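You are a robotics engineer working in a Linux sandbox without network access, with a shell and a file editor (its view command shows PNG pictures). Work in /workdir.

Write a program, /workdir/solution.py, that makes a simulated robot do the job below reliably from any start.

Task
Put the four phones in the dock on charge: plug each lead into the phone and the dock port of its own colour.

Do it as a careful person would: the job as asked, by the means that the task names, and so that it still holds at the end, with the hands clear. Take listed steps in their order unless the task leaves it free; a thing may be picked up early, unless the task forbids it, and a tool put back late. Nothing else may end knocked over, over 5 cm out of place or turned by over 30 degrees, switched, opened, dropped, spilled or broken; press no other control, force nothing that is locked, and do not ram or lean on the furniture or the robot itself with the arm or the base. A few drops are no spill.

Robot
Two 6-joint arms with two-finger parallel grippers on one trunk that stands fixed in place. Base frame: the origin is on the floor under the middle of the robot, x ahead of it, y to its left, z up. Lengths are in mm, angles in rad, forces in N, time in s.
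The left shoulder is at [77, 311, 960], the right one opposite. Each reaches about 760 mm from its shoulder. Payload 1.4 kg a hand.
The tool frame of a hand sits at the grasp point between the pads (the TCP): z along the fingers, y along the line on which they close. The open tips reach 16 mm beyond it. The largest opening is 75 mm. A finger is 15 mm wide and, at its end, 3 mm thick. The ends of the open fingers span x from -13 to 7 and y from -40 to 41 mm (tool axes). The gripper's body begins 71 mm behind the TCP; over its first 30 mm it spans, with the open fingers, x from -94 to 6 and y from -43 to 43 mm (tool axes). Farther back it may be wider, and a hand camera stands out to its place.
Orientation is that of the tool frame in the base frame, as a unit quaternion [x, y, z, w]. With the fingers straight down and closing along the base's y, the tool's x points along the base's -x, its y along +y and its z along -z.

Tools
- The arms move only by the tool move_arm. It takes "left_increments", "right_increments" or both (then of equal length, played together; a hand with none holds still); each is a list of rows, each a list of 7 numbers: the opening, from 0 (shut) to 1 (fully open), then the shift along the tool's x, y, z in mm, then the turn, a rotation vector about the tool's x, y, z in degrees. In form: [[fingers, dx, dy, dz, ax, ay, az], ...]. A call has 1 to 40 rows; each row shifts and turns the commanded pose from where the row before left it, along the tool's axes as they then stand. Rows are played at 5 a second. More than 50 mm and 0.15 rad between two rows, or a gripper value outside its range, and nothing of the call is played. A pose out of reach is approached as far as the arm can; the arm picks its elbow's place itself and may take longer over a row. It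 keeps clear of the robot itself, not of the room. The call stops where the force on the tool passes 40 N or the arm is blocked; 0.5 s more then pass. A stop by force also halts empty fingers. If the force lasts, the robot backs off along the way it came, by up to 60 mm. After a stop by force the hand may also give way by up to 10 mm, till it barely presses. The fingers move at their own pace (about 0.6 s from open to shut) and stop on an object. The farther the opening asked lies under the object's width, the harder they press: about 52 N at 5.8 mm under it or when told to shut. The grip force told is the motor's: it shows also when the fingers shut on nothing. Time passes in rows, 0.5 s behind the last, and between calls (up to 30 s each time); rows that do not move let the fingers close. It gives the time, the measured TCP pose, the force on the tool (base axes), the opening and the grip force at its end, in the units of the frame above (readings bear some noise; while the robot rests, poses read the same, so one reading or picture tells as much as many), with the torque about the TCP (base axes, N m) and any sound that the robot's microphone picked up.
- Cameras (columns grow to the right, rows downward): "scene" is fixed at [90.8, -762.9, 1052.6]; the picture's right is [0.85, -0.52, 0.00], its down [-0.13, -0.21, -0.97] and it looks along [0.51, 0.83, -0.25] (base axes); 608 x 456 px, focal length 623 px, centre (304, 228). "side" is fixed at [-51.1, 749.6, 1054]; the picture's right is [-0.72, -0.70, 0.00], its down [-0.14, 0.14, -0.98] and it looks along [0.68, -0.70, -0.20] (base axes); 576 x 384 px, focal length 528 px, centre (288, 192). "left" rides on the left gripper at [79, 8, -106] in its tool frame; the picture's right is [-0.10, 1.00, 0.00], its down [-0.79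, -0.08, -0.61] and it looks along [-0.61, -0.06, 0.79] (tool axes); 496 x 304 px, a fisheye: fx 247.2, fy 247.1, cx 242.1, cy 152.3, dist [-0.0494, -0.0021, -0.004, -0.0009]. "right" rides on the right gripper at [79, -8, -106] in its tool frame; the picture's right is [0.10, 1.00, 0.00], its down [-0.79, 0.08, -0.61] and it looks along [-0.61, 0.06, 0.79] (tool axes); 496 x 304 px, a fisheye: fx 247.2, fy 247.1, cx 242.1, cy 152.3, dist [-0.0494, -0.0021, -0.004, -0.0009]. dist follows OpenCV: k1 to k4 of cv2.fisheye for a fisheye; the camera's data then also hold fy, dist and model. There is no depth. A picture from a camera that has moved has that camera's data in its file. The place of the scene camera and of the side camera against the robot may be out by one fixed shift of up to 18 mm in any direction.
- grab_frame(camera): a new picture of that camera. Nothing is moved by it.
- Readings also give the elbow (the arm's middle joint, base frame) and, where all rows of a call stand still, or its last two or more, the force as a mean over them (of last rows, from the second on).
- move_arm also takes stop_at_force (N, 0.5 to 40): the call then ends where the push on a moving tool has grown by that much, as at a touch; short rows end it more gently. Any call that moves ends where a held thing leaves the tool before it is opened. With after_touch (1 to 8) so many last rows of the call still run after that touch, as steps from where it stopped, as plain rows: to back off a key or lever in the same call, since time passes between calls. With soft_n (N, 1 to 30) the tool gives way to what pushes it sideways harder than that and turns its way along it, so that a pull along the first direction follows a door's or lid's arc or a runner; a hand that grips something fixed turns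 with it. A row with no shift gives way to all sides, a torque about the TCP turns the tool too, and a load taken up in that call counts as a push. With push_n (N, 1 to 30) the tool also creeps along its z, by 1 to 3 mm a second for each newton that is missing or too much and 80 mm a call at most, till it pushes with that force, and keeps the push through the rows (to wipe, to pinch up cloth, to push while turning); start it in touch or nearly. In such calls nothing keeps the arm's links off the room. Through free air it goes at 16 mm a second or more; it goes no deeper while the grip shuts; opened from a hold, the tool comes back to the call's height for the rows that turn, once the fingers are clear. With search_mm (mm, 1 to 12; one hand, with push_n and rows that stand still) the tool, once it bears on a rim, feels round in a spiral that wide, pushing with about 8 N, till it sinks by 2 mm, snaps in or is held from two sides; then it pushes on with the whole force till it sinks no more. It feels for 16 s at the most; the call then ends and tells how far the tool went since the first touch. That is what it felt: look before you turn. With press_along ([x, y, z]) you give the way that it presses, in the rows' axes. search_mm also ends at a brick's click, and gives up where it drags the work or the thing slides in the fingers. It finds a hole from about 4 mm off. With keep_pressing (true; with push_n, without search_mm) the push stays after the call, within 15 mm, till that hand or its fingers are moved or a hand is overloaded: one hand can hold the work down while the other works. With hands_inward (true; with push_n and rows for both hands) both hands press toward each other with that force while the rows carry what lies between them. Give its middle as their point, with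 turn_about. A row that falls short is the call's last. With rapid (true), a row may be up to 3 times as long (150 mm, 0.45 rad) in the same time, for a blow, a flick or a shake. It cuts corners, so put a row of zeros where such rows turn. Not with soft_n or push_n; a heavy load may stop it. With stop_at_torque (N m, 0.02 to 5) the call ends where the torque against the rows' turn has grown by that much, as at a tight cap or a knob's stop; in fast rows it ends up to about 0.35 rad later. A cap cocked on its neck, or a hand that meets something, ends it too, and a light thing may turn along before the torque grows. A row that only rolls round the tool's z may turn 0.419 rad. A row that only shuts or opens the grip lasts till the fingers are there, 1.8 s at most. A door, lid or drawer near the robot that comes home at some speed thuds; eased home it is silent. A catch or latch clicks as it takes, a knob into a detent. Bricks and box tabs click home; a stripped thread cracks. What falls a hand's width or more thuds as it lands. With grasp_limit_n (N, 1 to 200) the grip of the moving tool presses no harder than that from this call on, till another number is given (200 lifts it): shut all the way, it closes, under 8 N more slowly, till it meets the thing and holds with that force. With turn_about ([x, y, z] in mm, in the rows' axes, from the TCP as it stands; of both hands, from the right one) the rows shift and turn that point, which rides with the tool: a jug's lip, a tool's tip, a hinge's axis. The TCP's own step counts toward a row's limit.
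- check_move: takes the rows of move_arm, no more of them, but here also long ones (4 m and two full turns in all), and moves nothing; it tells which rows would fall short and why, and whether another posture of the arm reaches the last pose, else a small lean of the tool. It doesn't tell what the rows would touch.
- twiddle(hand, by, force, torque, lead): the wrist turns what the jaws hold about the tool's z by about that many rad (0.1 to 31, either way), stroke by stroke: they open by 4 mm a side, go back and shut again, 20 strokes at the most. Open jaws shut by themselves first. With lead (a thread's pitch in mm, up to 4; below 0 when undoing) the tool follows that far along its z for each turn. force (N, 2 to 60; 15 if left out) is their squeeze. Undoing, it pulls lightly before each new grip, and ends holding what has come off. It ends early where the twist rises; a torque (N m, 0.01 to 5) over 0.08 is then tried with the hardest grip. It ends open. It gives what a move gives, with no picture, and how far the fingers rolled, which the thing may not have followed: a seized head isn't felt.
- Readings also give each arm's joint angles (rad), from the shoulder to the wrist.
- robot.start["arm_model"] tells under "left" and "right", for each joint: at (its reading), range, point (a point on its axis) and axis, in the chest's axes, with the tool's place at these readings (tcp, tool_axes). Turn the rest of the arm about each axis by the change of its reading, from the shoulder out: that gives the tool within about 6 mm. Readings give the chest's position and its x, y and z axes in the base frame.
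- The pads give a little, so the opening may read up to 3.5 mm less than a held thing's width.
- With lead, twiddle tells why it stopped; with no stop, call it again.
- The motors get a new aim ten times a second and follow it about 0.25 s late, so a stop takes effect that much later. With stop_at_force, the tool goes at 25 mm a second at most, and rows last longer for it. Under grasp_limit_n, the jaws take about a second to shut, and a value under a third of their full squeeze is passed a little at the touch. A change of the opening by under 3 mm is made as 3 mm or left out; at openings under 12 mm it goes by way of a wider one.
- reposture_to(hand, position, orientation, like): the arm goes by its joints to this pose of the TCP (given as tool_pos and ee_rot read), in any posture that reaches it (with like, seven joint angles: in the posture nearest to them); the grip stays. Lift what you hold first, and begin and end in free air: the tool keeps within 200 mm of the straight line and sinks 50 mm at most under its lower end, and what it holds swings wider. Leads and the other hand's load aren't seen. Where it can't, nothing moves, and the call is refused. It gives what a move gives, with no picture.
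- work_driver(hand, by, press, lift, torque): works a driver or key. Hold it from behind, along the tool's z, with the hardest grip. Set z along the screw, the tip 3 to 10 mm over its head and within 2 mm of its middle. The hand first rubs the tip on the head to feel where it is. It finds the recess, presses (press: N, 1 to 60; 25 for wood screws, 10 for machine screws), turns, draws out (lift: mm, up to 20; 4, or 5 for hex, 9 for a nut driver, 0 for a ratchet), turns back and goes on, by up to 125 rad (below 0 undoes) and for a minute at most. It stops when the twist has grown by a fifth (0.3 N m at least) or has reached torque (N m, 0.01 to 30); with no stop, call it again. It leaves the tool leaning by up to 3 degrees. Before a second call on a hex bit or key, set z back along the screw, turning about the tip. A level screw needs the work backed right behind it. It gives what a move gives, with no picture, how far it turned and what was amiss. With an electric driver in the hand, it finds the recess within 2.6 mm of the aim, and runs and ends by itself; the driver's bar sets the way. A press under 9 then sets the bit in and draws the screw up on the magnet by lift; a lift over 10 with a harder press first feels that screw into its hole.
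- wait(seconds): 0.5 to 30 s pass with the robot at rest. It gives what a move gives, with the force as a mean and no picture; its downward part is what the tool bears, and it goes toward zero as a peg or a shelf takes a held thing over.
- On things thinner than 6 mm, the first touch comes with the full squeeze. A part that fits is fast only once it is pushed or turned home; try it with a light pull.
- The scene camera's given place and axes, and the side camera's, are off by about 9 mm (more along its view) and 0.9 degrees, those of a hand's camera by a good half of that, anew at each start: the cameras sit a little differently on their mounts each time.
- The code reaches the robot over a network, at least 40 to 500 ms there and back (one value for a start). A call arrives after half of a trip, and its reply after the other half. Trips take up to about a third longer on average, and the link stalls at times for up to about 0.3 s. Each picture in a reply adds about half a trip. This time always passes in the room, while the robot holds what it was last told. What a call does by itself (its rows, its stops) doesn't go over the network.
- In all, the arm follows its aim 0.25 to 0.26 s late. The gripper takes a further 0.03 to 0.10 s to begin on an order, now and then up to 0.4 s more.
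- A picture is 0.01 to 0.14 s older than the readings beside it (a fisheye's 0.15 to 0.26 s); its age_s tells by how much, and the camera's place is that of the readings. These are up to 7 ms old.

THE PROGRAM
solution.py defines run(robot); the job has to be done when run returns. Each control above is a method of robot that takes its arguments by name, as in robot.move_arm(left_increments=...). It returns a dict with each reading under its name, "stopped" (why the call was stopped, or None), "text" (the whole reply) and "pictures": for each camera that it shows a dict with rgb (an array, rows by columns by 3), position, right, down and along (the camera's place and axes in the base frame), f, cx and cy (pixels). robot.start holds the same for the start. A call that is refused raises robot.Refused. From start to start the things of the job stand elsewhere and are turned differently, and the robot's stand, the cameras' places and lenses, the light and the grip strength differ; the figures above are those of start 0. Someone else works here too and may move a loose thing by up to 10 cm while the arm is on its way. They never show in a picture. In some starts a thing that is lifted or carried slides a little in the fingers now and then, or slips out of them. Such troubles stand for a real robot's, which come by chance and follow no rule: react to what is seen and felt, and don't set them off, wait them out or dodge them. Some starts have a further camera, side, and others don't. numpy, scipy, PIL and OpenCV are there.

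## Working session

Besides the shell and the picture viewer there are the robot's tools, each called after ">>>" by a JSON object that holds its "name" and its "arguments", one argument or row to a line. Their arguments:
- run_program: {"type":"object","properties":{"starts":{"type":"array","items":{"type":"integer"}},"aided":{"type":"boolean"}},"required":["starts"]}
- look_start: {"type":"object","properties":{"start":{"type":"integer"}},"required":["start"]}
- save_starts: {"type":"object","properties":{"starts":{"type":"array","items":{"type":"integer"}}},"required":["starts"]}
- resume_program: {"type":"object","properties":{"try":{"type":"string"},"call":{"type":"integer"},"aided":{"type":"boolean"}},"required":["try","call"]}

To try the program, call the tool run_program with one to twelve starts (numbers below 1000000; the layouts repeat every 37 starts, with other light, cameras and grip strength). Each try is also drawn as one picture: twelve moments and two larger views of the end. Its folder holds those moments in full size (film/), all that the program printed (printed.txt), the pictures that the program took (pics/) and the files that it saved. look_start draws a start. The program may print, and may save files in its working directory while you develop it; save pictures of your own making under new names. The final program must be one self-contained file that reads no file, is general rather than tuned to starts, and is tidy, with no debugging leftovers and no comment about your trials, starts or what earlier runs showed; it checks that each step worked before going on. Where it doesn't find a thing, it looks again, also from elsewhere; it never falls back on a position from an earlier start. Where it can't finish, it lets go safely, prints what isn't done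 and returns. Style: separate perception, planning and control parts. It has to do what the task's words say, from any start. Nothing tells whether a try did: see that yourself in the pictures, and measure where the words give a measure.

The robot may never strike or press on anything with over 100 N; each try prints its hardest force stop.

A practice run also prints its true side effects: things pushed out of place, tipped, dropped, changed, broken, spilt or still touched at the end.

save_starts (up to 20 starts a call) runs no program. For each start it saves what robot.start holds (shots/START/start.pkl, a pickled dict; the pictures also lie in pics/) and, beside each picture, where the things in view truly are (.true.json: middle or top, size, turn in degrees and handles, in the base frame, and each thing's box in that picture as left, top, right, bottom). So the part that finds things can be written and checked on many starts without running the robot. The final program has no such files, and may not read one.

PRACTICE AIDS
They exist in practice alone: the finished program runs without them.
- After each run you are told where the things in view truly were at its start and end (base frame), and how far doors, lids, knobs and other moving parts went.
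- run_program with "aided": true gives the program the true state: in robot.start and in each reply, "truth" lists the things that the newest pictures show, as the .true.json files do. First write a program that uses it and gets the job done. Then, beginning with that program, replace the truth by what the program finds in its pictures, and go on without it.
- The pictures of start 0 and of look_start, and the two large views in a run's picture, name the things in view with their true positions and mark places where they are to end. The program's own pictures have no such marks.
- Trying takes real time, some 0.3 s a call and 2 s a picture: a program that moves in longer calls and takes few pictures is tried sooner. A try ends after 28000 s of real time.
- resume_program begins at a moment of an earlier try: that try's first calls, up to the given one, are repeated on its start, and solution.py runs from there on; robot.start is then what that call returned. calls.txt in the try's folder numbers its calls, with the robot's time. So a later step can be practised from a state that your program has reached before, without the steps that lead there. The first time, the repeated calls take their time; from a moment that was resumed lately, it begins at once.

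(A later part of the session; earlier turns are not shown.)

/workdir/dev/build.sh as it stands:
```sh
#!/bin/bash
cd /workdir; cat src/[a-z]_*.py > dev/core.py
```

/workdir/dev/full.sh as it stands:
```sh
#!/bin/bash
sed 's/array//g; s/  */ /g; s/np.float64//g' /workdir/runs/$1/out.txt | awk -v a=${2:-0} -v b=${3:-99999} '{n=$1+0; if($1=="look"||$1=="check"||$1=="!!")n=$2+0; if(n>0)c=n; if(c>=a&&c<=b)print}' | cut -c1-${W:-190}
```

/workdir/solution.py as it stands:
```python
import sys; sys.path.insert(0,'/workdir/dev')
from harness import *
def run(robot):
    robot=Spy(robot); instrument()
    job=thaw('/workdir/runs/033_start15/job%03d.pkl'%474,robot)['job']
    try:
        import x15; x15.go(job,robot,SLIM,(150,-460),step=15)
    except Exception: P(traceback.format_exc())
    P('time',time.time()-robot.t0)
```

```bash
cd /workdir; bash dev/build.sh; cp dev/core.py solution.py; cp -r src bak/src_040; cd dev; bash full.sh 039_start15 | head -40; cat harness.py
```

```text
 477 plugs green [('wide', ([ 227., -210., 4., -22.]), 0.83, 385), ('slim', ([ 193., -244., 4., -5.]), 0.85, 357)]
 look 480 right [ 174. -242. 27. -5. -18. 0.] [0. 0. 0. 0. 0. 0.] None
 480 plugs green [('slim', ([ 191., -245., 2., -7.]), 0.78, 170)]
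 488 touch [ 169.2 -242.6 -2.3 -6.8 -17.6 -0.1] aim [ 170.1 -242.4] [2.4 0.3 7.9]
 look 489 right [ 169. -243. -2. -7. -18. -0.] [0. 0. 0. 0. 0. 0.] None
 496 touch [ 172. -242.7 -1.8 -6.4 -17.9 -0.1] aim [ 172.3 -242.6] [ 0.5 -0.2 5.6]
 look 497 right [ 172. -243. -2. -6. -18. -0.] [0. 0. 0. 0. 0. 0.] None
498 picked slim w 11.8 [ 0.8 -1. -0.1] (0.79, 0.82)
505 hold [ 67.2 166.5 49.5 0.4 -9.3 0.6] [ 0.1 -0.7 24.5]
 look 508 right [ 169. -257. 25. -6. -18. -0.] [0. 0. 0. 0. 0. 0.] None
509 [ 169. -257. 25. -6. -18. -0.] [-2. 0.2 -1.1] {'wide': (([ 212., -205., 4.]), -24, 90), 'slim': (([ 174., -256., 30.]), -6, 90)} [443.0, 44.0, 749.0] -84.0 11.8
 look 511 right [ 166. -272. 25. -7. -17. 0.] [0. 0. 0. 0. 0. 0.] None
512 [ 166. -272. 25. -7. -17. 0.] [-1.3 0.8 -0.8] {'wide': (([ 212., -205., 4.]), -24, 90), 'slim': (([ 170., -270., 30.]), -6, 89)} [443.0, 44.0, 749.0] -84.0 11.8
 look 514 right [ 164. -285. 24. -7. -16. 1.] [0. 0. 0. 0. 0. 0.] None
515 [ 164. -285. 24. -7. -16. 1.] [-1.7 2.2 -1.1] {'wide': (([ 212., -205., 4.]), -24, 90), 'slim': (([ 169., -282., 29.]), -6, 88)} [443.0, 44.0, 749.0] -84.0 11.8
 look 517 right [ 159. -297. 23. -7. -15. 2.] [0. 0. 0. 0. 0. 0.] None
518 [ 159. -297. 23. -7. -15. 2.] [ 1.7 4.2 -2.4] {'wide': (([ 212., -205., 4.]), -24, 90), 'slim': (([ 163., -293., 28.]), -6, 87)} [443.0, 44.0, 749.0] -84.0 11.8
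 look 520 right [ 159. -313. 26. -8. -14. 3.] [0. 0. 0. 0. 0. 0.] None
521 [ 159. -313. 26. -8. -14. 3.] [-7.2 4.3 -1.2] {'wide': (([ 212., -205., 4.]), -24, 90), 'slim': (([ 163., -308., 31.]), -7, 87)} [443.0, 44.0, 749.0] -84.0 11.8
 look 523 right [ 161. -328. 25. -8. -14. 4.] [0. 0. 0. 0. 0. 0.] None
524 [ 161. -328. 25. -8. -14. 4.] [-7.5 5.5 -0.6] {'wide': (([ 212., -205., 4.]), -24, 90), 'slim': (([ 165., -322., 30.]), -7, 86)} [443.0, 44.0, 749.0] -84.0 11.8
 look 526 right [ 159. -343. 25. -8. -14. 5.] [0. 0. 0. 0. 0. 0.] None
527 [ 159. -343. 25. -8. -14. 5.] [-6.4 6.3 -1.5] {'wide': (([ 212., -205., 4.]), -24, 90), 'slim': (([ 164., -337., 30.]), -7, 86)} [443.0, 44.0, 749.0] -84.0 11.8
 look 529 right [ 159. -358. 26. -9. -14. 6.] [0. 0. 0. 0. 0. 0.] None
530 [ 159. -358. 26. -9. -14. 6.] [-5. 7.1 0. ] {'wide': (([ 212., -205., 4.]), -24, 90), 'slim': (([ 164., -352., 31.]), -7, 86)} [443.0, 44.0, 749.0] -84.0 11.8
 look 532 right [ 155. -367. 25. -10. -13. 9.] [0. 0. 0. 0. 0. 0.] None
533 [ 155. -367. 25. -10. -13. 9.] [-2.2 11.5 -2.2] {'wide': (([ 212., -205., 4.]), -24, 90), 'slim': (([ 159., -359., 29.]), -7, 85)} [443.0, 44.0, 749.0] -84.0 11.8
 look 535 right [ 155. -369. 27. -11. -12. 14.] [0. 0. 0. 0. 0. 0.] None
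536 [ 155. -369. 27. -11. -12. 14.] [-9.4 17.3 -1.7] {'wide': (([ 212., -205., 4.]), -24, 90), 'slim': (([ 159., -358., 32.]), -7, 85)} [443.0, 44.0, 749.0] -84.0 11.8
 look 538 right [ 150. -377. 29. -12. -10. 19.] [0. 0. 0. 0. 0. 0.] None
539 [ 150. -377. 29. -12. -10. 19.] [-8.9 26.1 -3.9] {'wide': (([ 212., -205., 4.]), -24, 90), 'slim': (([ 155., -363., 33.]), -8, 87)} [443.0, 44.0, 749.0] -84.0 11.8
 look 541 right [ 150. -398. 30. -12. -9. 22.] [0. 0. 0. 0. 0. 0.] None
542 [ 150. -398. 30. -12. -9. 22.] [-9. 28.7 -2.9] {'wide': (([ 211., -192., 4.]), -19, 90), 'slim': (([ 156., -382., 34.]), -8, 88)} [443.0, 44.0, 749.0] -84.0 11.8
 look 544 right [ 150. -421. 29. -12. -9. 23.] [0. 0. 0. 0. 0. 0.] None
545 [ 150. -421. 29. -12. -9. 23.] [-7.2 29.7 -4.4] {'wide': (([ 206., -182., 4.]), 0, 90), 'slim': (([ 155., -405., 32.]), -8, 88)} [443.0, 44.0, 749.0] -84.0 11.8
 look 547 right [ 154. -484. 23. -11. -12. 15.] [0. 0. 0. 0. 0. 0.] None
548 [ 154. -484. 23. -11. -12. 15.] [-5.1 18.5 0.6] {'wide': (([ 168., -194., 4.]), 56, 90), 'slim': (([ 154., -469., 26.]), -8, 94)} [443.0, 44.0, 749.0] -84.0 11.8
 !! 550 None ["right hand out of reach, approached as far as the arm can: row 2 (row 2: the arm can't take that pose from this posture; short by 5.0 mm and 0.0 rad)"]
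550 TROUBLE in touch_bench the right arm was held up
Traceback (most recent call last):
"""dev only: wraps the robot and the program's steps to log them"""
import sys,pickle,time,traceback,functools
sys.path.insert(0,'/workdir/dev')
import core
from core import *
np.set_printoptions(precision=1,suppress=True,linewidth=220)
OUT=[None]; SPY=[None]; KEEP=[True]
def P(*a):
    if OUT[0] is None: OUT[0]=open('out.txt','w')
    print(*a,file=OUT[0],flush=True)
class Spy:
    def __init__(s,robot):
        s.robot=robot; s.start=robot.start; s.Refused=robot.Refused; s.n=0; s.T={}; s.last=robot.start; s.upd(robot.start); s.t0=time.time(); s.pics=0; SPY[0]=s
    def upd(s,r):
        for t in r.get('truth',[]): s.T[t['name']]=t
    def __getattr__(s,name):
        f=getattr(s.robot,name)
        def g(**k):
            r=f(**k); s.n+=1; s.upd(r)
            if 'left_tool_pos' in r: s.last=r
            if r.get('stopped') or 'out of reach' in r['text'] and name=='move_arm': P('   !!',s.n,r.get('stopped'),[l for l in r['text'].split('\n') if 'reach' in l])
            if name=='check_move' and 'fall short' in r['text']: P('      check',s.n,r['text'][:160].replace('\n',' '))
            if True:
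                for l in r['text'].split('\n'):
                    if 'sound' in l or 'heard' in l: P('      ',s.n,l[:120])
            return r
        return g
    def show(s,name):
        t=s.T.get(name); d=s.T.get('charging dock')
        if not t or not d: return None
        D=level(*d['centre'][:2],720,d['yaw']+90)@level(-72,0,0)
        return carry(invert(D),t['centre']).round(0),round((t.get('yaw',0)-d['yaw']+180)%360-180),t.get('tilt')
def dump(name,obj):
    pickle.dump(obj,open(name+'.pkl','wb'))
def keep(arm,picture,tag,**more):
    dump('%03d_%s'%(arm.robot.n,tag),dict(data=picture.data,hand=arm.hand,mount=arm.mount,width=arm.width,read=arm.read,angles=arm.angles,truth=dict(arm.robot.T),dock=arm.calibration.dock,paints=arm.dock.paints,occupied=[(s,h.name) for s,h in arm.dock.occupied],load=arm.load,doubt=arm.calibration.doubt(arm.angles),**more))
_init=Picture.__init__
def init(self,data): _init(self,data); self.data=data
Picture.__init__=init
def pose6(T): return np.r_[T[:3,3],Rotation.from_matrix(T[:3,:3]).as_euler('ZYX',degrees=True)]
def hand6(H): return np.r_[H[:3,3],Rotation.from_matrix(H[:3,:3]@np.diag([-1,1,-1])).as_euler('ZYX',degrees=True)]
def freeze(name,job,**more):
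    arms=[job.left,job.right]; r=arms[0].robot
    for a in arms: a.robot=None
    job.tried=[]
    dump(name,dict(job=job,n=r.n,**more))
    for a in arms: a.robot=r
    P('frozen',name,'at call',r.n)
def thaw(path,spy):
    d=pickle.load(open(path,'rb')); j=d['job']
    for a in (j.left,j.right): a.robot=spy
    j.plugged,j.dock.occupied,j.dock.latched=({(s,WIDE if sh==WIDE else SLIM) for s,sh in S} for S in (j.plugged,j.dock.occupied,j.dock.latched))
    if not hasattr(j,'takers'): j.takers={(s,h):j.own_arm(s) for s in range(4) for h in (WIDE,SLIM)}
    j.tried=[]; j.combs=0; j.dock.popped=False
    spy.n=d['n']; return d
def wrap(owner,name,after=None,before=None):
    if not hasattr(owner,name): return
    f=getattr(owner,name)
    @functools.wraps(f)
    def g(*a,**k):
        if before: before(*a,**k)
        try: r=f(*a,**k)
        except Trouble as e:
            if not getattr(e,'told',0): P(SPY[0].n,'TROUBLE in',name,e); e.told=1
            raise
        if after: after(r,*a,**k)
        return r
    setattr(owner,name,g)
N=lambda:SPY[0].n
def lead_truth(paint): return {sh.name:SPY[0].show(f'{sh.name} {COLOURS[paint]} plug') for sh in (WIDE,SLIM)}
CTX={}
def instrument():
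    look=Arm.look
    def look2(a,*x,**k):
        H=a.hand; p=look(a,*x,**k); CTX['jump']=untwist(invert(H)@a.hand)
        if KEEP[0]: keep(a,p,a.side,sighted=a.sighting is not None)
        CTX['sight']=a.sighting and (a.sighting.inliers,round(float(a.sighting.share),2))
        if np.abs(CTX['jump']).max()>4 or a.sighting is None: P('     look',N(),a.side,hand6(a.hand).round(0),CTX['jump'],CTX['sight'])
        return p
    Arm.look=look2
    fp=core.fit_plug
    def fp2(*a,**k):
        r=fp(*a,**k); CTX.setdefault('fits',[]).append(r); return r
    core.fit_plug=fp2
    def clear(*a,**k): CTX['fits']=[]
    def shares(): s=[round(float(f.share),2) for f,_ in CTX['fits']]; return s if len(s)<5 else (s[0],max(s))
    wrap(core,'locate_dock',lambda r,a:P(N(),'located',a.side,a.calibration.state[:10],untwist(invert(a.given_mount)@a.mount)[:3]))
    wrap(core,'find_plugs',lambda r,p,c,b,paint,sh:P('  ',N(),'plugs',COLOURS[paint],[(l.shape.name,pose6(l.pose)[:4].round(0),round(float(l.quality),2),round(l.distance)) for l in r]))
    def told(r,nm,pl,f):
        if r is None or r.way: P('  ',N(),'plan',nm,pl.shape.name,'fussy' if f else '',*([None] if r is None else [hand6(r.hand).round(0),r.opening,hand6(r.way[-1]).round(0)]))
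        else: P('  ',N(),'grip',hand6(r.hand).round(0),r.opening)
    wrap(core,'plan_grip',lambda r,a,pl,o,f:told(r,'grip',pl,f))
    wrap(core,'plan_shift',lambda r,a,t,pl,o,f:told(r,'shift',pl,f))
    wrap(core,'plan_draw',lambda r,a,t,pl,o,f,k:told(r,k,pl,f))
    wrap(core,'plan_comb',lambda r,a,s,h:P('  ',N(),'plan comb',r and [hand6(w).round(0) for w in r]))
    wrap(core,'rake',lambda r,a,w:P(N(),'raked',hand6(a.hand),a.force))
    wrap(Job,'get_ready',lambda r,j:P(N(),'takers',''.join(a.side[0] for a in j.takers.values())))
    wrap(core,'plan_room',lambda r,*a:P(N(),'room',r))
    wrap(core,'push_dock_back',lambda r,a,d:P(N(),'pushed dock',*([SPY[0].T['charging dock']['centre']] if SPY[0].T else [])))
    wrap(core,'touch_bench',lambda r,a,h:P('  ',N(),'touch',hand6(a.hand),'aim',hand6(h)[:2],a.force))
    wrap(core,'pick_up',lambda r,a,g:P(N(),'picked',g.plug.shape.name,'w',a.width,untwist(invert(flat(g.plug.pose,g.plug.shape.height/2))@g.hand@r)[[0,2,4]],shares()),clear)
    def tipinfo(a,shape,held,aim): return pose6(invert(aim)@a.hand@held@level(shape.tip,0,0))
    def tr(a,shape,aim):
        slot=int(np.argmin([abs(port_pose(k,shape)[1,3]-aim[1,3]) for k in range(4)]))
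        return [SPY[0].show(f'{shape.name} {COLOURS[a.dock.paints[slot]]} plug')] if SPY[0].T else []
    wrap(core,'find_held_plug',lambda r,p,m,shape,paint,held:P('  ',N(),'in hand',None if r is None else untwist(invert(held)@r)[[0,2,4]],*([SPY[0].show(f'{shape.name} {COLOURS[paint]} plug')] if SPY[0].T else [])))
    wrap(core,'plan_carry',lambda r,a,shape,held,*x:P('  ',N(),'carry',[pose6(h@held)[:3].round(0) for h in r]))
    wrap(core,'hold_dock',lambda r,a,y:P(N(),'hold',hand6(a.hand),a.force))
    wrap(core,'line_up',lambda r,a,shape,held,aim:P('  ',N(),'lined up',tipinfo(a,shape,held,aim),CTX['sight'],a.force,*tr(a,shape,aim)))
    def prepush(a,shape,held,aim,pu): CTX['push']=(shape,held,aim)
    def pushed(r,a,shape,held,aim,pu): CTX['push']=None; P('  ',N(),'pushed',r,a.force,*tr(a,shape,aim))
    wrap(core,'push_in',pushed,prepush)
    def looked(r,a,*x,**k):
        if CTX.get('push'):
            shape,held,aim=CTX['push']; P('      ',N(),'tip',tipinfo(a,shape,held,aim),'F',a.force,*tr(a,shape,aim))
    wrap(Arm,'look',looked)
    for n in ('insert','examine_plug','grasp_in_port','check_hold','sight_dock','close_on'): wrap(core,n)
    wrap(core,'put_down',lambda r,a,way:P(N(),'put down',hand6(way[-1])))
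    wrap(core,'pinch_cord',lambda r,a,g:P(N(),'pinched',a.width))
    def settled(r,a,*x,**k):
        if CTX.get('push'):
            shape,held,aim=CTX['push']; P('      ',N(),'tip~',tipinfo(a,shape,held,aim)[:3],'F',a.force)
    wrap(Arm,'settle',settled)
    wrap(core,'find_seated_plug',lambda r,p,c,shape,paint,port:P(N(),'seated',shape.name,COLOURS[paint],r and round(r,1),shares(),*([lead_truth(paint)] if SPY[0].T else [])),clear)
    wrap(Job,'approach_lead'); wrap(Job,'recover',None,lambda j:(P('-- recover'),CTX.update(push=None)))
    wrap(Job,'connect',None,lambda j,slot,*a,**k:j.loose(slot) and (P('== connect',slot,'t',round(time.time()-SPY[0].t0)),freeze('job%03d'%N(),j)))
    wrap(Job,'finish',lambda r,j:P('FINISHED',len(j.plugged),'calls',N(),'clock',SPY[0].last['clock']))
```

>>> {"name": "run_program", "arguments": {
  "starts": [50,51]
}}

```text
start 50: the program ran to its end; ended at 740 s after 561 calls; force stops 0; side effects: none; picture: runs/040_start50/film.png
truly, at the start (base frame, mm): yellow lead middle [453.0, 425.0, 722.0]; wide yellow plug middle [510.0, 492.0, 724.0], turned -54.0 degrees; slim yellow plug middle [535.0, 458.0, 724.0], turned -54.0 degrees; purple lead middle [411.0, 358.0, 722.0]; wide purple plug middle [497.0, 377.0, 724.0], turned -90.0 degrees; slim purple plug middle [496.0, 335.0, 724.0], turned -92.0 degrees; green lead middle [342.0, -140.0, 722.0]; wide green plug middle [429.0, -122.0, 724.0], turned -92.0 degrees; slim green plug middle [428.0, -164.0, 724.0], turned -92.0 degrees; orange lead middle [546.0, -126.0, 722.0]; wide orange plug middle [624.0, -85.0, 724.0], turned -76.0 degrees; slim orange plug middle [634.0, -125.0, 724.0], turned -76.0 degrees; teal phone middle [665.0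, -390.0, 724.0], turned 86.0 degrees; red phone middle [665.0, -500.0, 724.0], turned 98.0 degrees
truly, at the end (base frame, mm): yellow lead middle [335.0, 264.0, 743.0]; wide yellow plug middle [420.0, 280.0, 742.0], turned -94.0 degrees; slim yellow plug middle [418.0, 239.0, 771.0], turned -94.0 degrees; purple lead middle [330.0, 182.0, 742.0]; wide purple plug middle [415.0, 199.0, 742.0], turned -94.0 degrees; slim purple plug middle [413.0, 158.0, 771.0], turned -94.0 degrees; green lead middle [326.0, 61.0, 745.0]; wide green plug middle [404.0, 35.0, 742.0], turned -94.0 degrees; slim green plug middle [407.0, 76.0, 771.0], turned -94.0 degrees; orange lead middle [320.0, -30.0, 746.0]; wide orange plug middle [398.0, -47.0, 742.0], turned -94.0 degrees; slim orange plug middle [401.0, -7.0, 771.0], turned -94.0 degrees; curing lamp key middle [645.0, 390.0, 784.0], slid to -0.0 (shut 0.0, open 2.0); ultraviolet curing lamp middle [645.0, 430.0, 752.0], turned -90.0 degrees; yellow phone middle [500.0, 234.0, 771.0], turned -94.0 degrees; green circuit board middle [625.0, 280.0, 721.0], turned 85.0 degrees
truly, parts that move: curing lamp key slides from 0 (shut) to 2 (open) mm: -0 at the start, -0 to -0 on the way, -0 at the end

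start 51: the program ran to its end; ended at 3701 s after 5402 calls; force stops 1, the hardest at 40 N; side effects: ch green tipped; picture: runs/040_start51/film.png
truly, at the start (base frame, mm): yellow lead middle [356.0, 498.0, 722.0]; wide yellow plug middle [419.0, 560.0, 724.0], turned -59.0 degrees; slim yellow plug middle [440.0, 524.0, 724.0], turned -59.0 degrees; purple lead middle [415.0, 446.0, 722.0]; wide purple plug middle [499.0, 472.0, 724.0], turned -86.0 degrees; slim purple plug middle [502.0, 431.0, 724.0], turned -86.0 degrees; green lead middle [463.0, -69.0, 722.0]; wide green plug middle [545.0, -31.0, 724.0], turned -86.0 degrees; slim green plug middle [548.0, -73.0, 724.0], turned -86.0 degrees; orange lead middle [350.0, -202.0, 722.0]; wide orange plug middle [418.0, -146.0, 724.0], turned -64.0 degrees; slim orange plug middle [437.0, -183.0, 724.0], turned -64.0 degrees; yellow phone middle [427.0, 268.0, 771.0], turned -91.0 degrees; purple phone middle [425.0, 186.0, 771.0], turned -91.0 degrees; charging dock middle [427.0, 145.0, 748.0], turned -91.0 degrees; curing lamp key middle [595.0, 440.0, 784.0], slid to -0.0 (shut 0.0, open 2.0)
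truly, at the end (base frame, mm): yellow lead middle [345.0, 294.0, 739.0]; wide yellow plug middle [434.0, 303.0, 741.0], turned -96.0 degrees; slim yellow plug middle [422.0, 263.0, 770.0], turned -94.0 degrees; purple lead middle [344.0, 210.0, 740.0]; wide purple plug middle [429.0, 221.0, 741.0], turned -95.0 degrees; slim purple plug middle [426.0, 181.0, 770.0], turned -95.0 degrees; green lead middle [277.0, 71.0, 726.0]; wide green plug middle [363.0, 176.0, 724.0], turned -50.0 degrees; slim green plug middle [319.0, -11.0, 726.0], turned -91.0 degrees; orange lead middle [333.0, -7.0, 744.0]; wide orange plug middle [412.0, -25.0, 741.0], turned -95.0 degrees; slim orange plug middle [414.0, 15.0, 770.0], turned -93.0 degrees; curing lamp key middle [595.0, 440.0, 784.0], slid to -0.0 (shut 0.0, open 2.0); ultraviolet curing lamp middle [595.0, 480.0, 752.0], turned -90.0 degrees; yellow phone middle [505.0, 257.0, 772.0], turned -94.0 degrees; green circuit board middle [590.0, 327.0, 721.0], turned 95.0 degrees
truly, parts that move: curing lamp key slides from 0 (shut) to 2 (open) mm: -0 at the start, -0 to -0 on the way, -0 at the end
Setback: the left arm was held up.
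Setback: the plug does not show between the fingers.
Setback: the dock is not where it was.
Setback: the plug is not between the fingers.
Setback: the plug is not between the fingers.
Setback: there is no way to the port.
Setback: there is no way to the port.
Setback: there is no way to the port.
Setback: there is no way to the port.
Setback: there is no way to the port.
Setback: there is no way to the port.
Setback: there is no way to the port.
Setback: there is no way to the port.
Setback: there is no way to the port.
Setback: there is no way to the port.
Setback: there is no way to the port.
Setback: there is no way to the port.
Setback: there is no way to the port.
Setback: there is no way to the port.
Setback: there is no way to the port.
Setback: there is no way to the port.
Setback: there is no way to the port.
Setback: there is no way to the port.
Setback: there is no way to the port.
Setback: there is no way to the port.
Setback: the dock is not where it was.
Giving up: the left camera did not find the dock.
Not done: the wide plug of the green lead is not in its port.
Not done: the slim plug of the green lead is not in its port.
```

View /workdir/runs/040_start51/film.png

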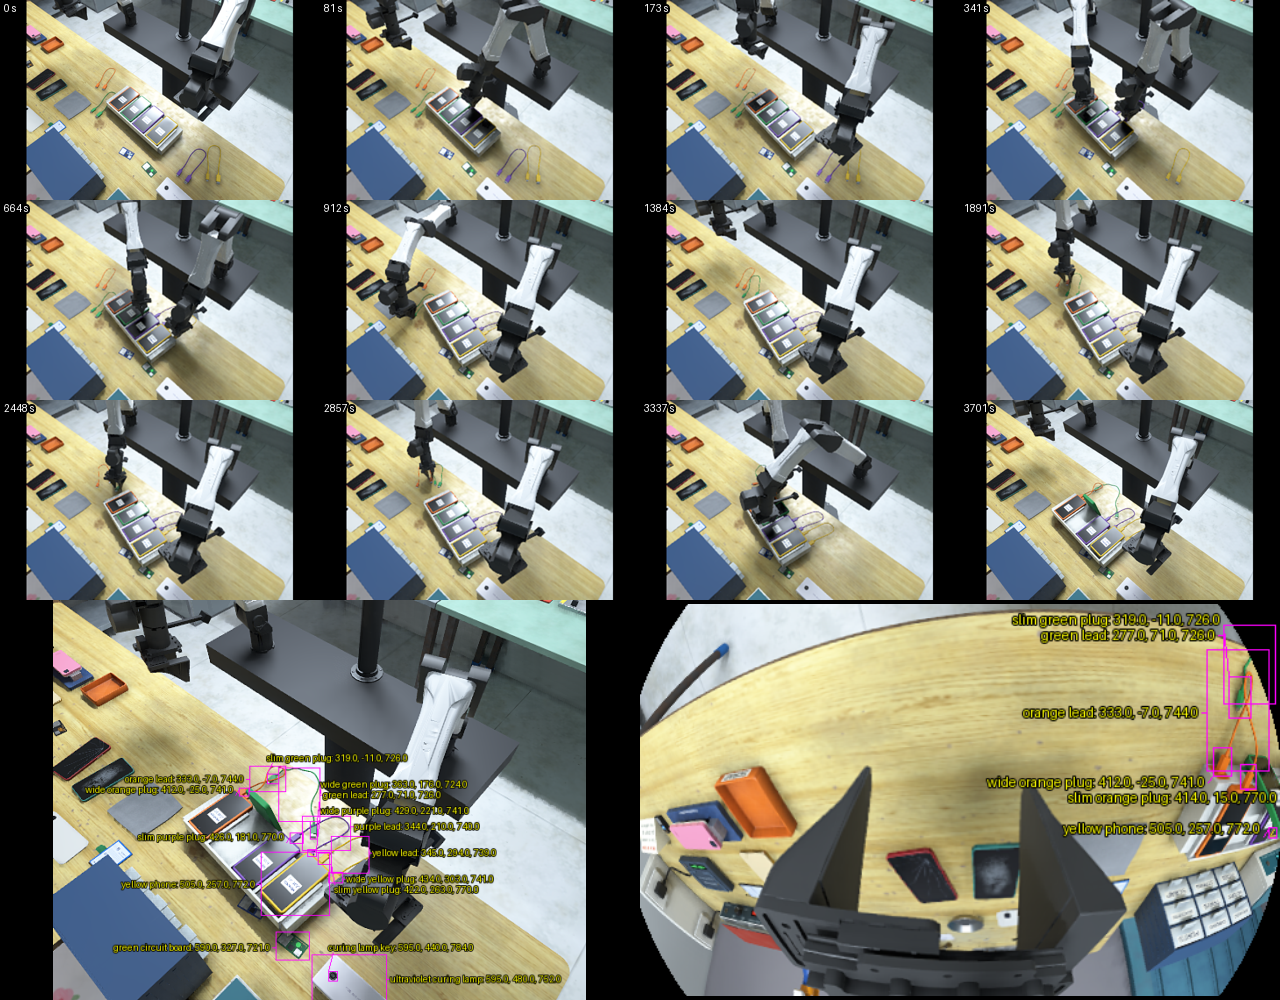

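```bash
cd /workdir/runs/040_start51; ls; head -c 1500 calls.txt; echo; grep -n -i -E "stop|sound|snap|pop" calls.txt | head -30; ls pics | wc -l; ls pics | head -5; cat /workdir/dev/shots.py
```

```text
calls.txt
film
film.png
pics
printed.txt
solution.py
1 0.2 s check_move
2 2.3 s move_arm
3 2.5 s check_move
4 6.0 s move_arm
5 6.2 s grab_frame
6 8.1 s check_move
7 12.2 s move_arm
8 12.4 s grab_frame
9 12.7 s check_move
10 15.8 s move_arm
11 16.0 s grab_frame
12 16.3 s check_move
13 18.4 s move_arm
14 18.6 s grab_frame
15 18.9 s check_move
16 21.4 s move_arm
17 21.6 s grab_frame
18 21.9 s check_move
19 26.0 s move_arm
20 26.2 s grab_frame
21 26.6 s check_move
22 29.3 s move_arm
23 29.4 s check_move
24 33.1 s move_arm
25 33.3 s grab_frame
26 35.2 s check_move
27 37.5 s move_arm
28 37.6 s grab_frame
29 38.0 s check_move
30 41.0 s move_arm
31 41.2 s grab_frame
32 41.7 s check_move
33 43.8 s move_arm
34 44.0 s grab_frame
35 44.3 s check_move
36 46.8 s move_arm
37 46.9 s grab_frame
38 47.3 s check_move
39 51.0 s move_arm
40 51.1 s grab_frame
41 51.4 s check_move
42 54.9 s move_arm
43 55.1 s check_move
44 55.3 s check_move
45 55.5 s check_move
46 55.7 s check_move
47 55.8 s check_move
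48 56.0 s check_move
49 56.2 s check_move
50 56.4 s check_move
51 56.6 s check_move
52 56.8 s check_move
53 57.0 s check_move
54 57.2 s check_move
55 57.3 s check_move
56 57.5 s check_move
57 57.7 s check_move
58 57.9 s check_move
59 58.0 s check_move
60 58.2 s check_move
61 58.4 s check_move
62 58.6 s check_move
63 58.8 s check_move
64 59.0 s check_move
65 59.1 s check_move
66 59.4 s check_move
67 59.6 s check_move
68 63.7 s move_arm
69 64.0 s grab_frame
70 67.6 s move_arm
71 69.9 s move_arm
72 72.0 s move_arm
73 73.9 s move_arm
74 75.5 s move_arm
75 
730
000_left.json
000_left.png
000_right.json
000_right.png
000_scene.json
from dbg import *
run,out,cols,k=sys.argv[1],sys.argv[2],int(sys.argv[3]),float(sys.argv[4])
ims=[]
for n in sys.argv[5:]:
    r=run
    if ':' in n: r,n=n.split(':'); r=run.split('_start')[0]+'_start'+r
    f=sorted(glob.glob(f'/workdir/runs/{r}/[0-9]*_*t.pkl'),key=lambda f:abs(int(f.split('/')[-1].split('_')[0])-int(n)+.1))[0]
    p,d=kept(f); im=canvas(p,k); cv2.putText(im,r[4:]+' '+f.split('/')[-1][:-4],(3,16),0,.55,(0,0,255),2); ims.append(im)
cv2.imwrite('/workdir/v/'+out,grid(ims,cols))
```

```bash
cd /workdir; cp dev/stub_main.py solution.py; cat solution.py dev/sum.sh dev/s.sh dev/log.sh dev/full.sh dev/res.sh; cat dev/summ.py
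```

```text
import sys; sys.path.insert(0,'/workdir/dev')
from harness import *
def run(robot):
    robot=Spy(robot); instrument()
    try: core.run(robot)
    except Exception: P(traceback.format_exc())
    P('time',time.time()-robot.t0)
#!/bin/bash
# sum.sh PREFIX: one line a run
for d in /workdir/runs/$1*; do f=$d/out.txt; [ -f $f ] || continue
echo "$(basename $d) $(grep FINISHED $f | cut -c1-60) picks $(grep -c '^[0-9]* picked' $f) shifts $(grep -c 'put down' $f) pushF $(grep -c 'pushed False' $f) $(grep -c Traceback $f | sed 's/^0$//')"
grep "TROUBLE" $f | sed 's/TROUBLE in //' | cut -c1-90 | head -${N:-8} | sed 's/^/      /'; done
#!/bin/bash
# s.sh RUN from to: very short log, repeated lines dropped
bash /workdir/dev/log.sh "$@" | grep -v "in hand\|lined up\| hold \|heard\|frozen\|located" | sed "s/'//g; s/\[ /[/g; s/\. / /g; s/\.,/,/g; s/\.\]/]/g; s/[()]//g" | awk '{k=$0; sub(/^ *[0-9]+ /,"",k); if(!(k in seen) || $1+0>seen[k]+60) print; seen[k]=$1+0}'
#!/bin/bash
# log.sh RUN [from to]: the short log
grep -v "look \|touch\| tip \| tip~ \|[0-9] grip \|  check " /workdir/runs/$1/out.txt | sed 's/array//g; s/  */ /g; s/np.float64//g' | awk -v a=${2:-0} -v b=${3:-99999} '{n=$1+0; if(n>0)c=n; if(c>=a&&c<=b)print}' | cut -c1-${W:-170}
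#!/bin/bash
sed 's/array//g; s/  */ /g; s/np.float64//g' /workdir/runs/$1/out.txt | awk -v a=${2:-0} -v b=${3:-99999} '{n=$1+0; if($1=="look"||$1=="check"||$1=="!!")n=$2+0; if(n>0)c=n; if(c>=a&&c<=b)print}' | cut -c1-${W:-190}
#!/bin/bash
# res.sh RUN CALL "python statement on job": write a solution.py that goes on from a frozen job
cat > /workdir/solution.py <<X
import sys; sys.path.insert(0,'/workdir/dev')
from harness import *
def run(robot):
    robot=Spy(robot); instrument()
    job=thaw('/workdir/runs/$1/job%03d.pkl'%$2,robot)['job']
    try:
        $3
    except Exception: P(traceback.format_exc())
    P('time',time.time()-robot.t0)
X
import json,glob,pickle,numpy as np
for s in range(37):
    th={}
    for f in glob.glob(f'shots/{s}/pics/*.true.json'):
        for t in json.load(open(f))['things']: th[t['name']]=t
    st=pickle.load(open(f'shots/{s}/start.pkl','rb'))
    d=th.get('charging dock')
    print(s,len([c for c in ('scene','side') if c in st['pictures']]),'dock',(d['centre'],d['yaw']) if d else None,'L',[int(x) for x in st['left_tool_pos']],'R',[int(x) for x in st['right_tool_pos']], end=' ')
    print(' '.join('%s%s:%d,%d,%d/%d'%(n[0],n.split()[1][0].upper(),*t['centre'],t['yaw']) for n,t in th.items() if 'plug' in n))
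    o=[n for n in th if not any(k in n for k in ('plug','phone','lead','dock'))]
    if o: print('   other',o)
```

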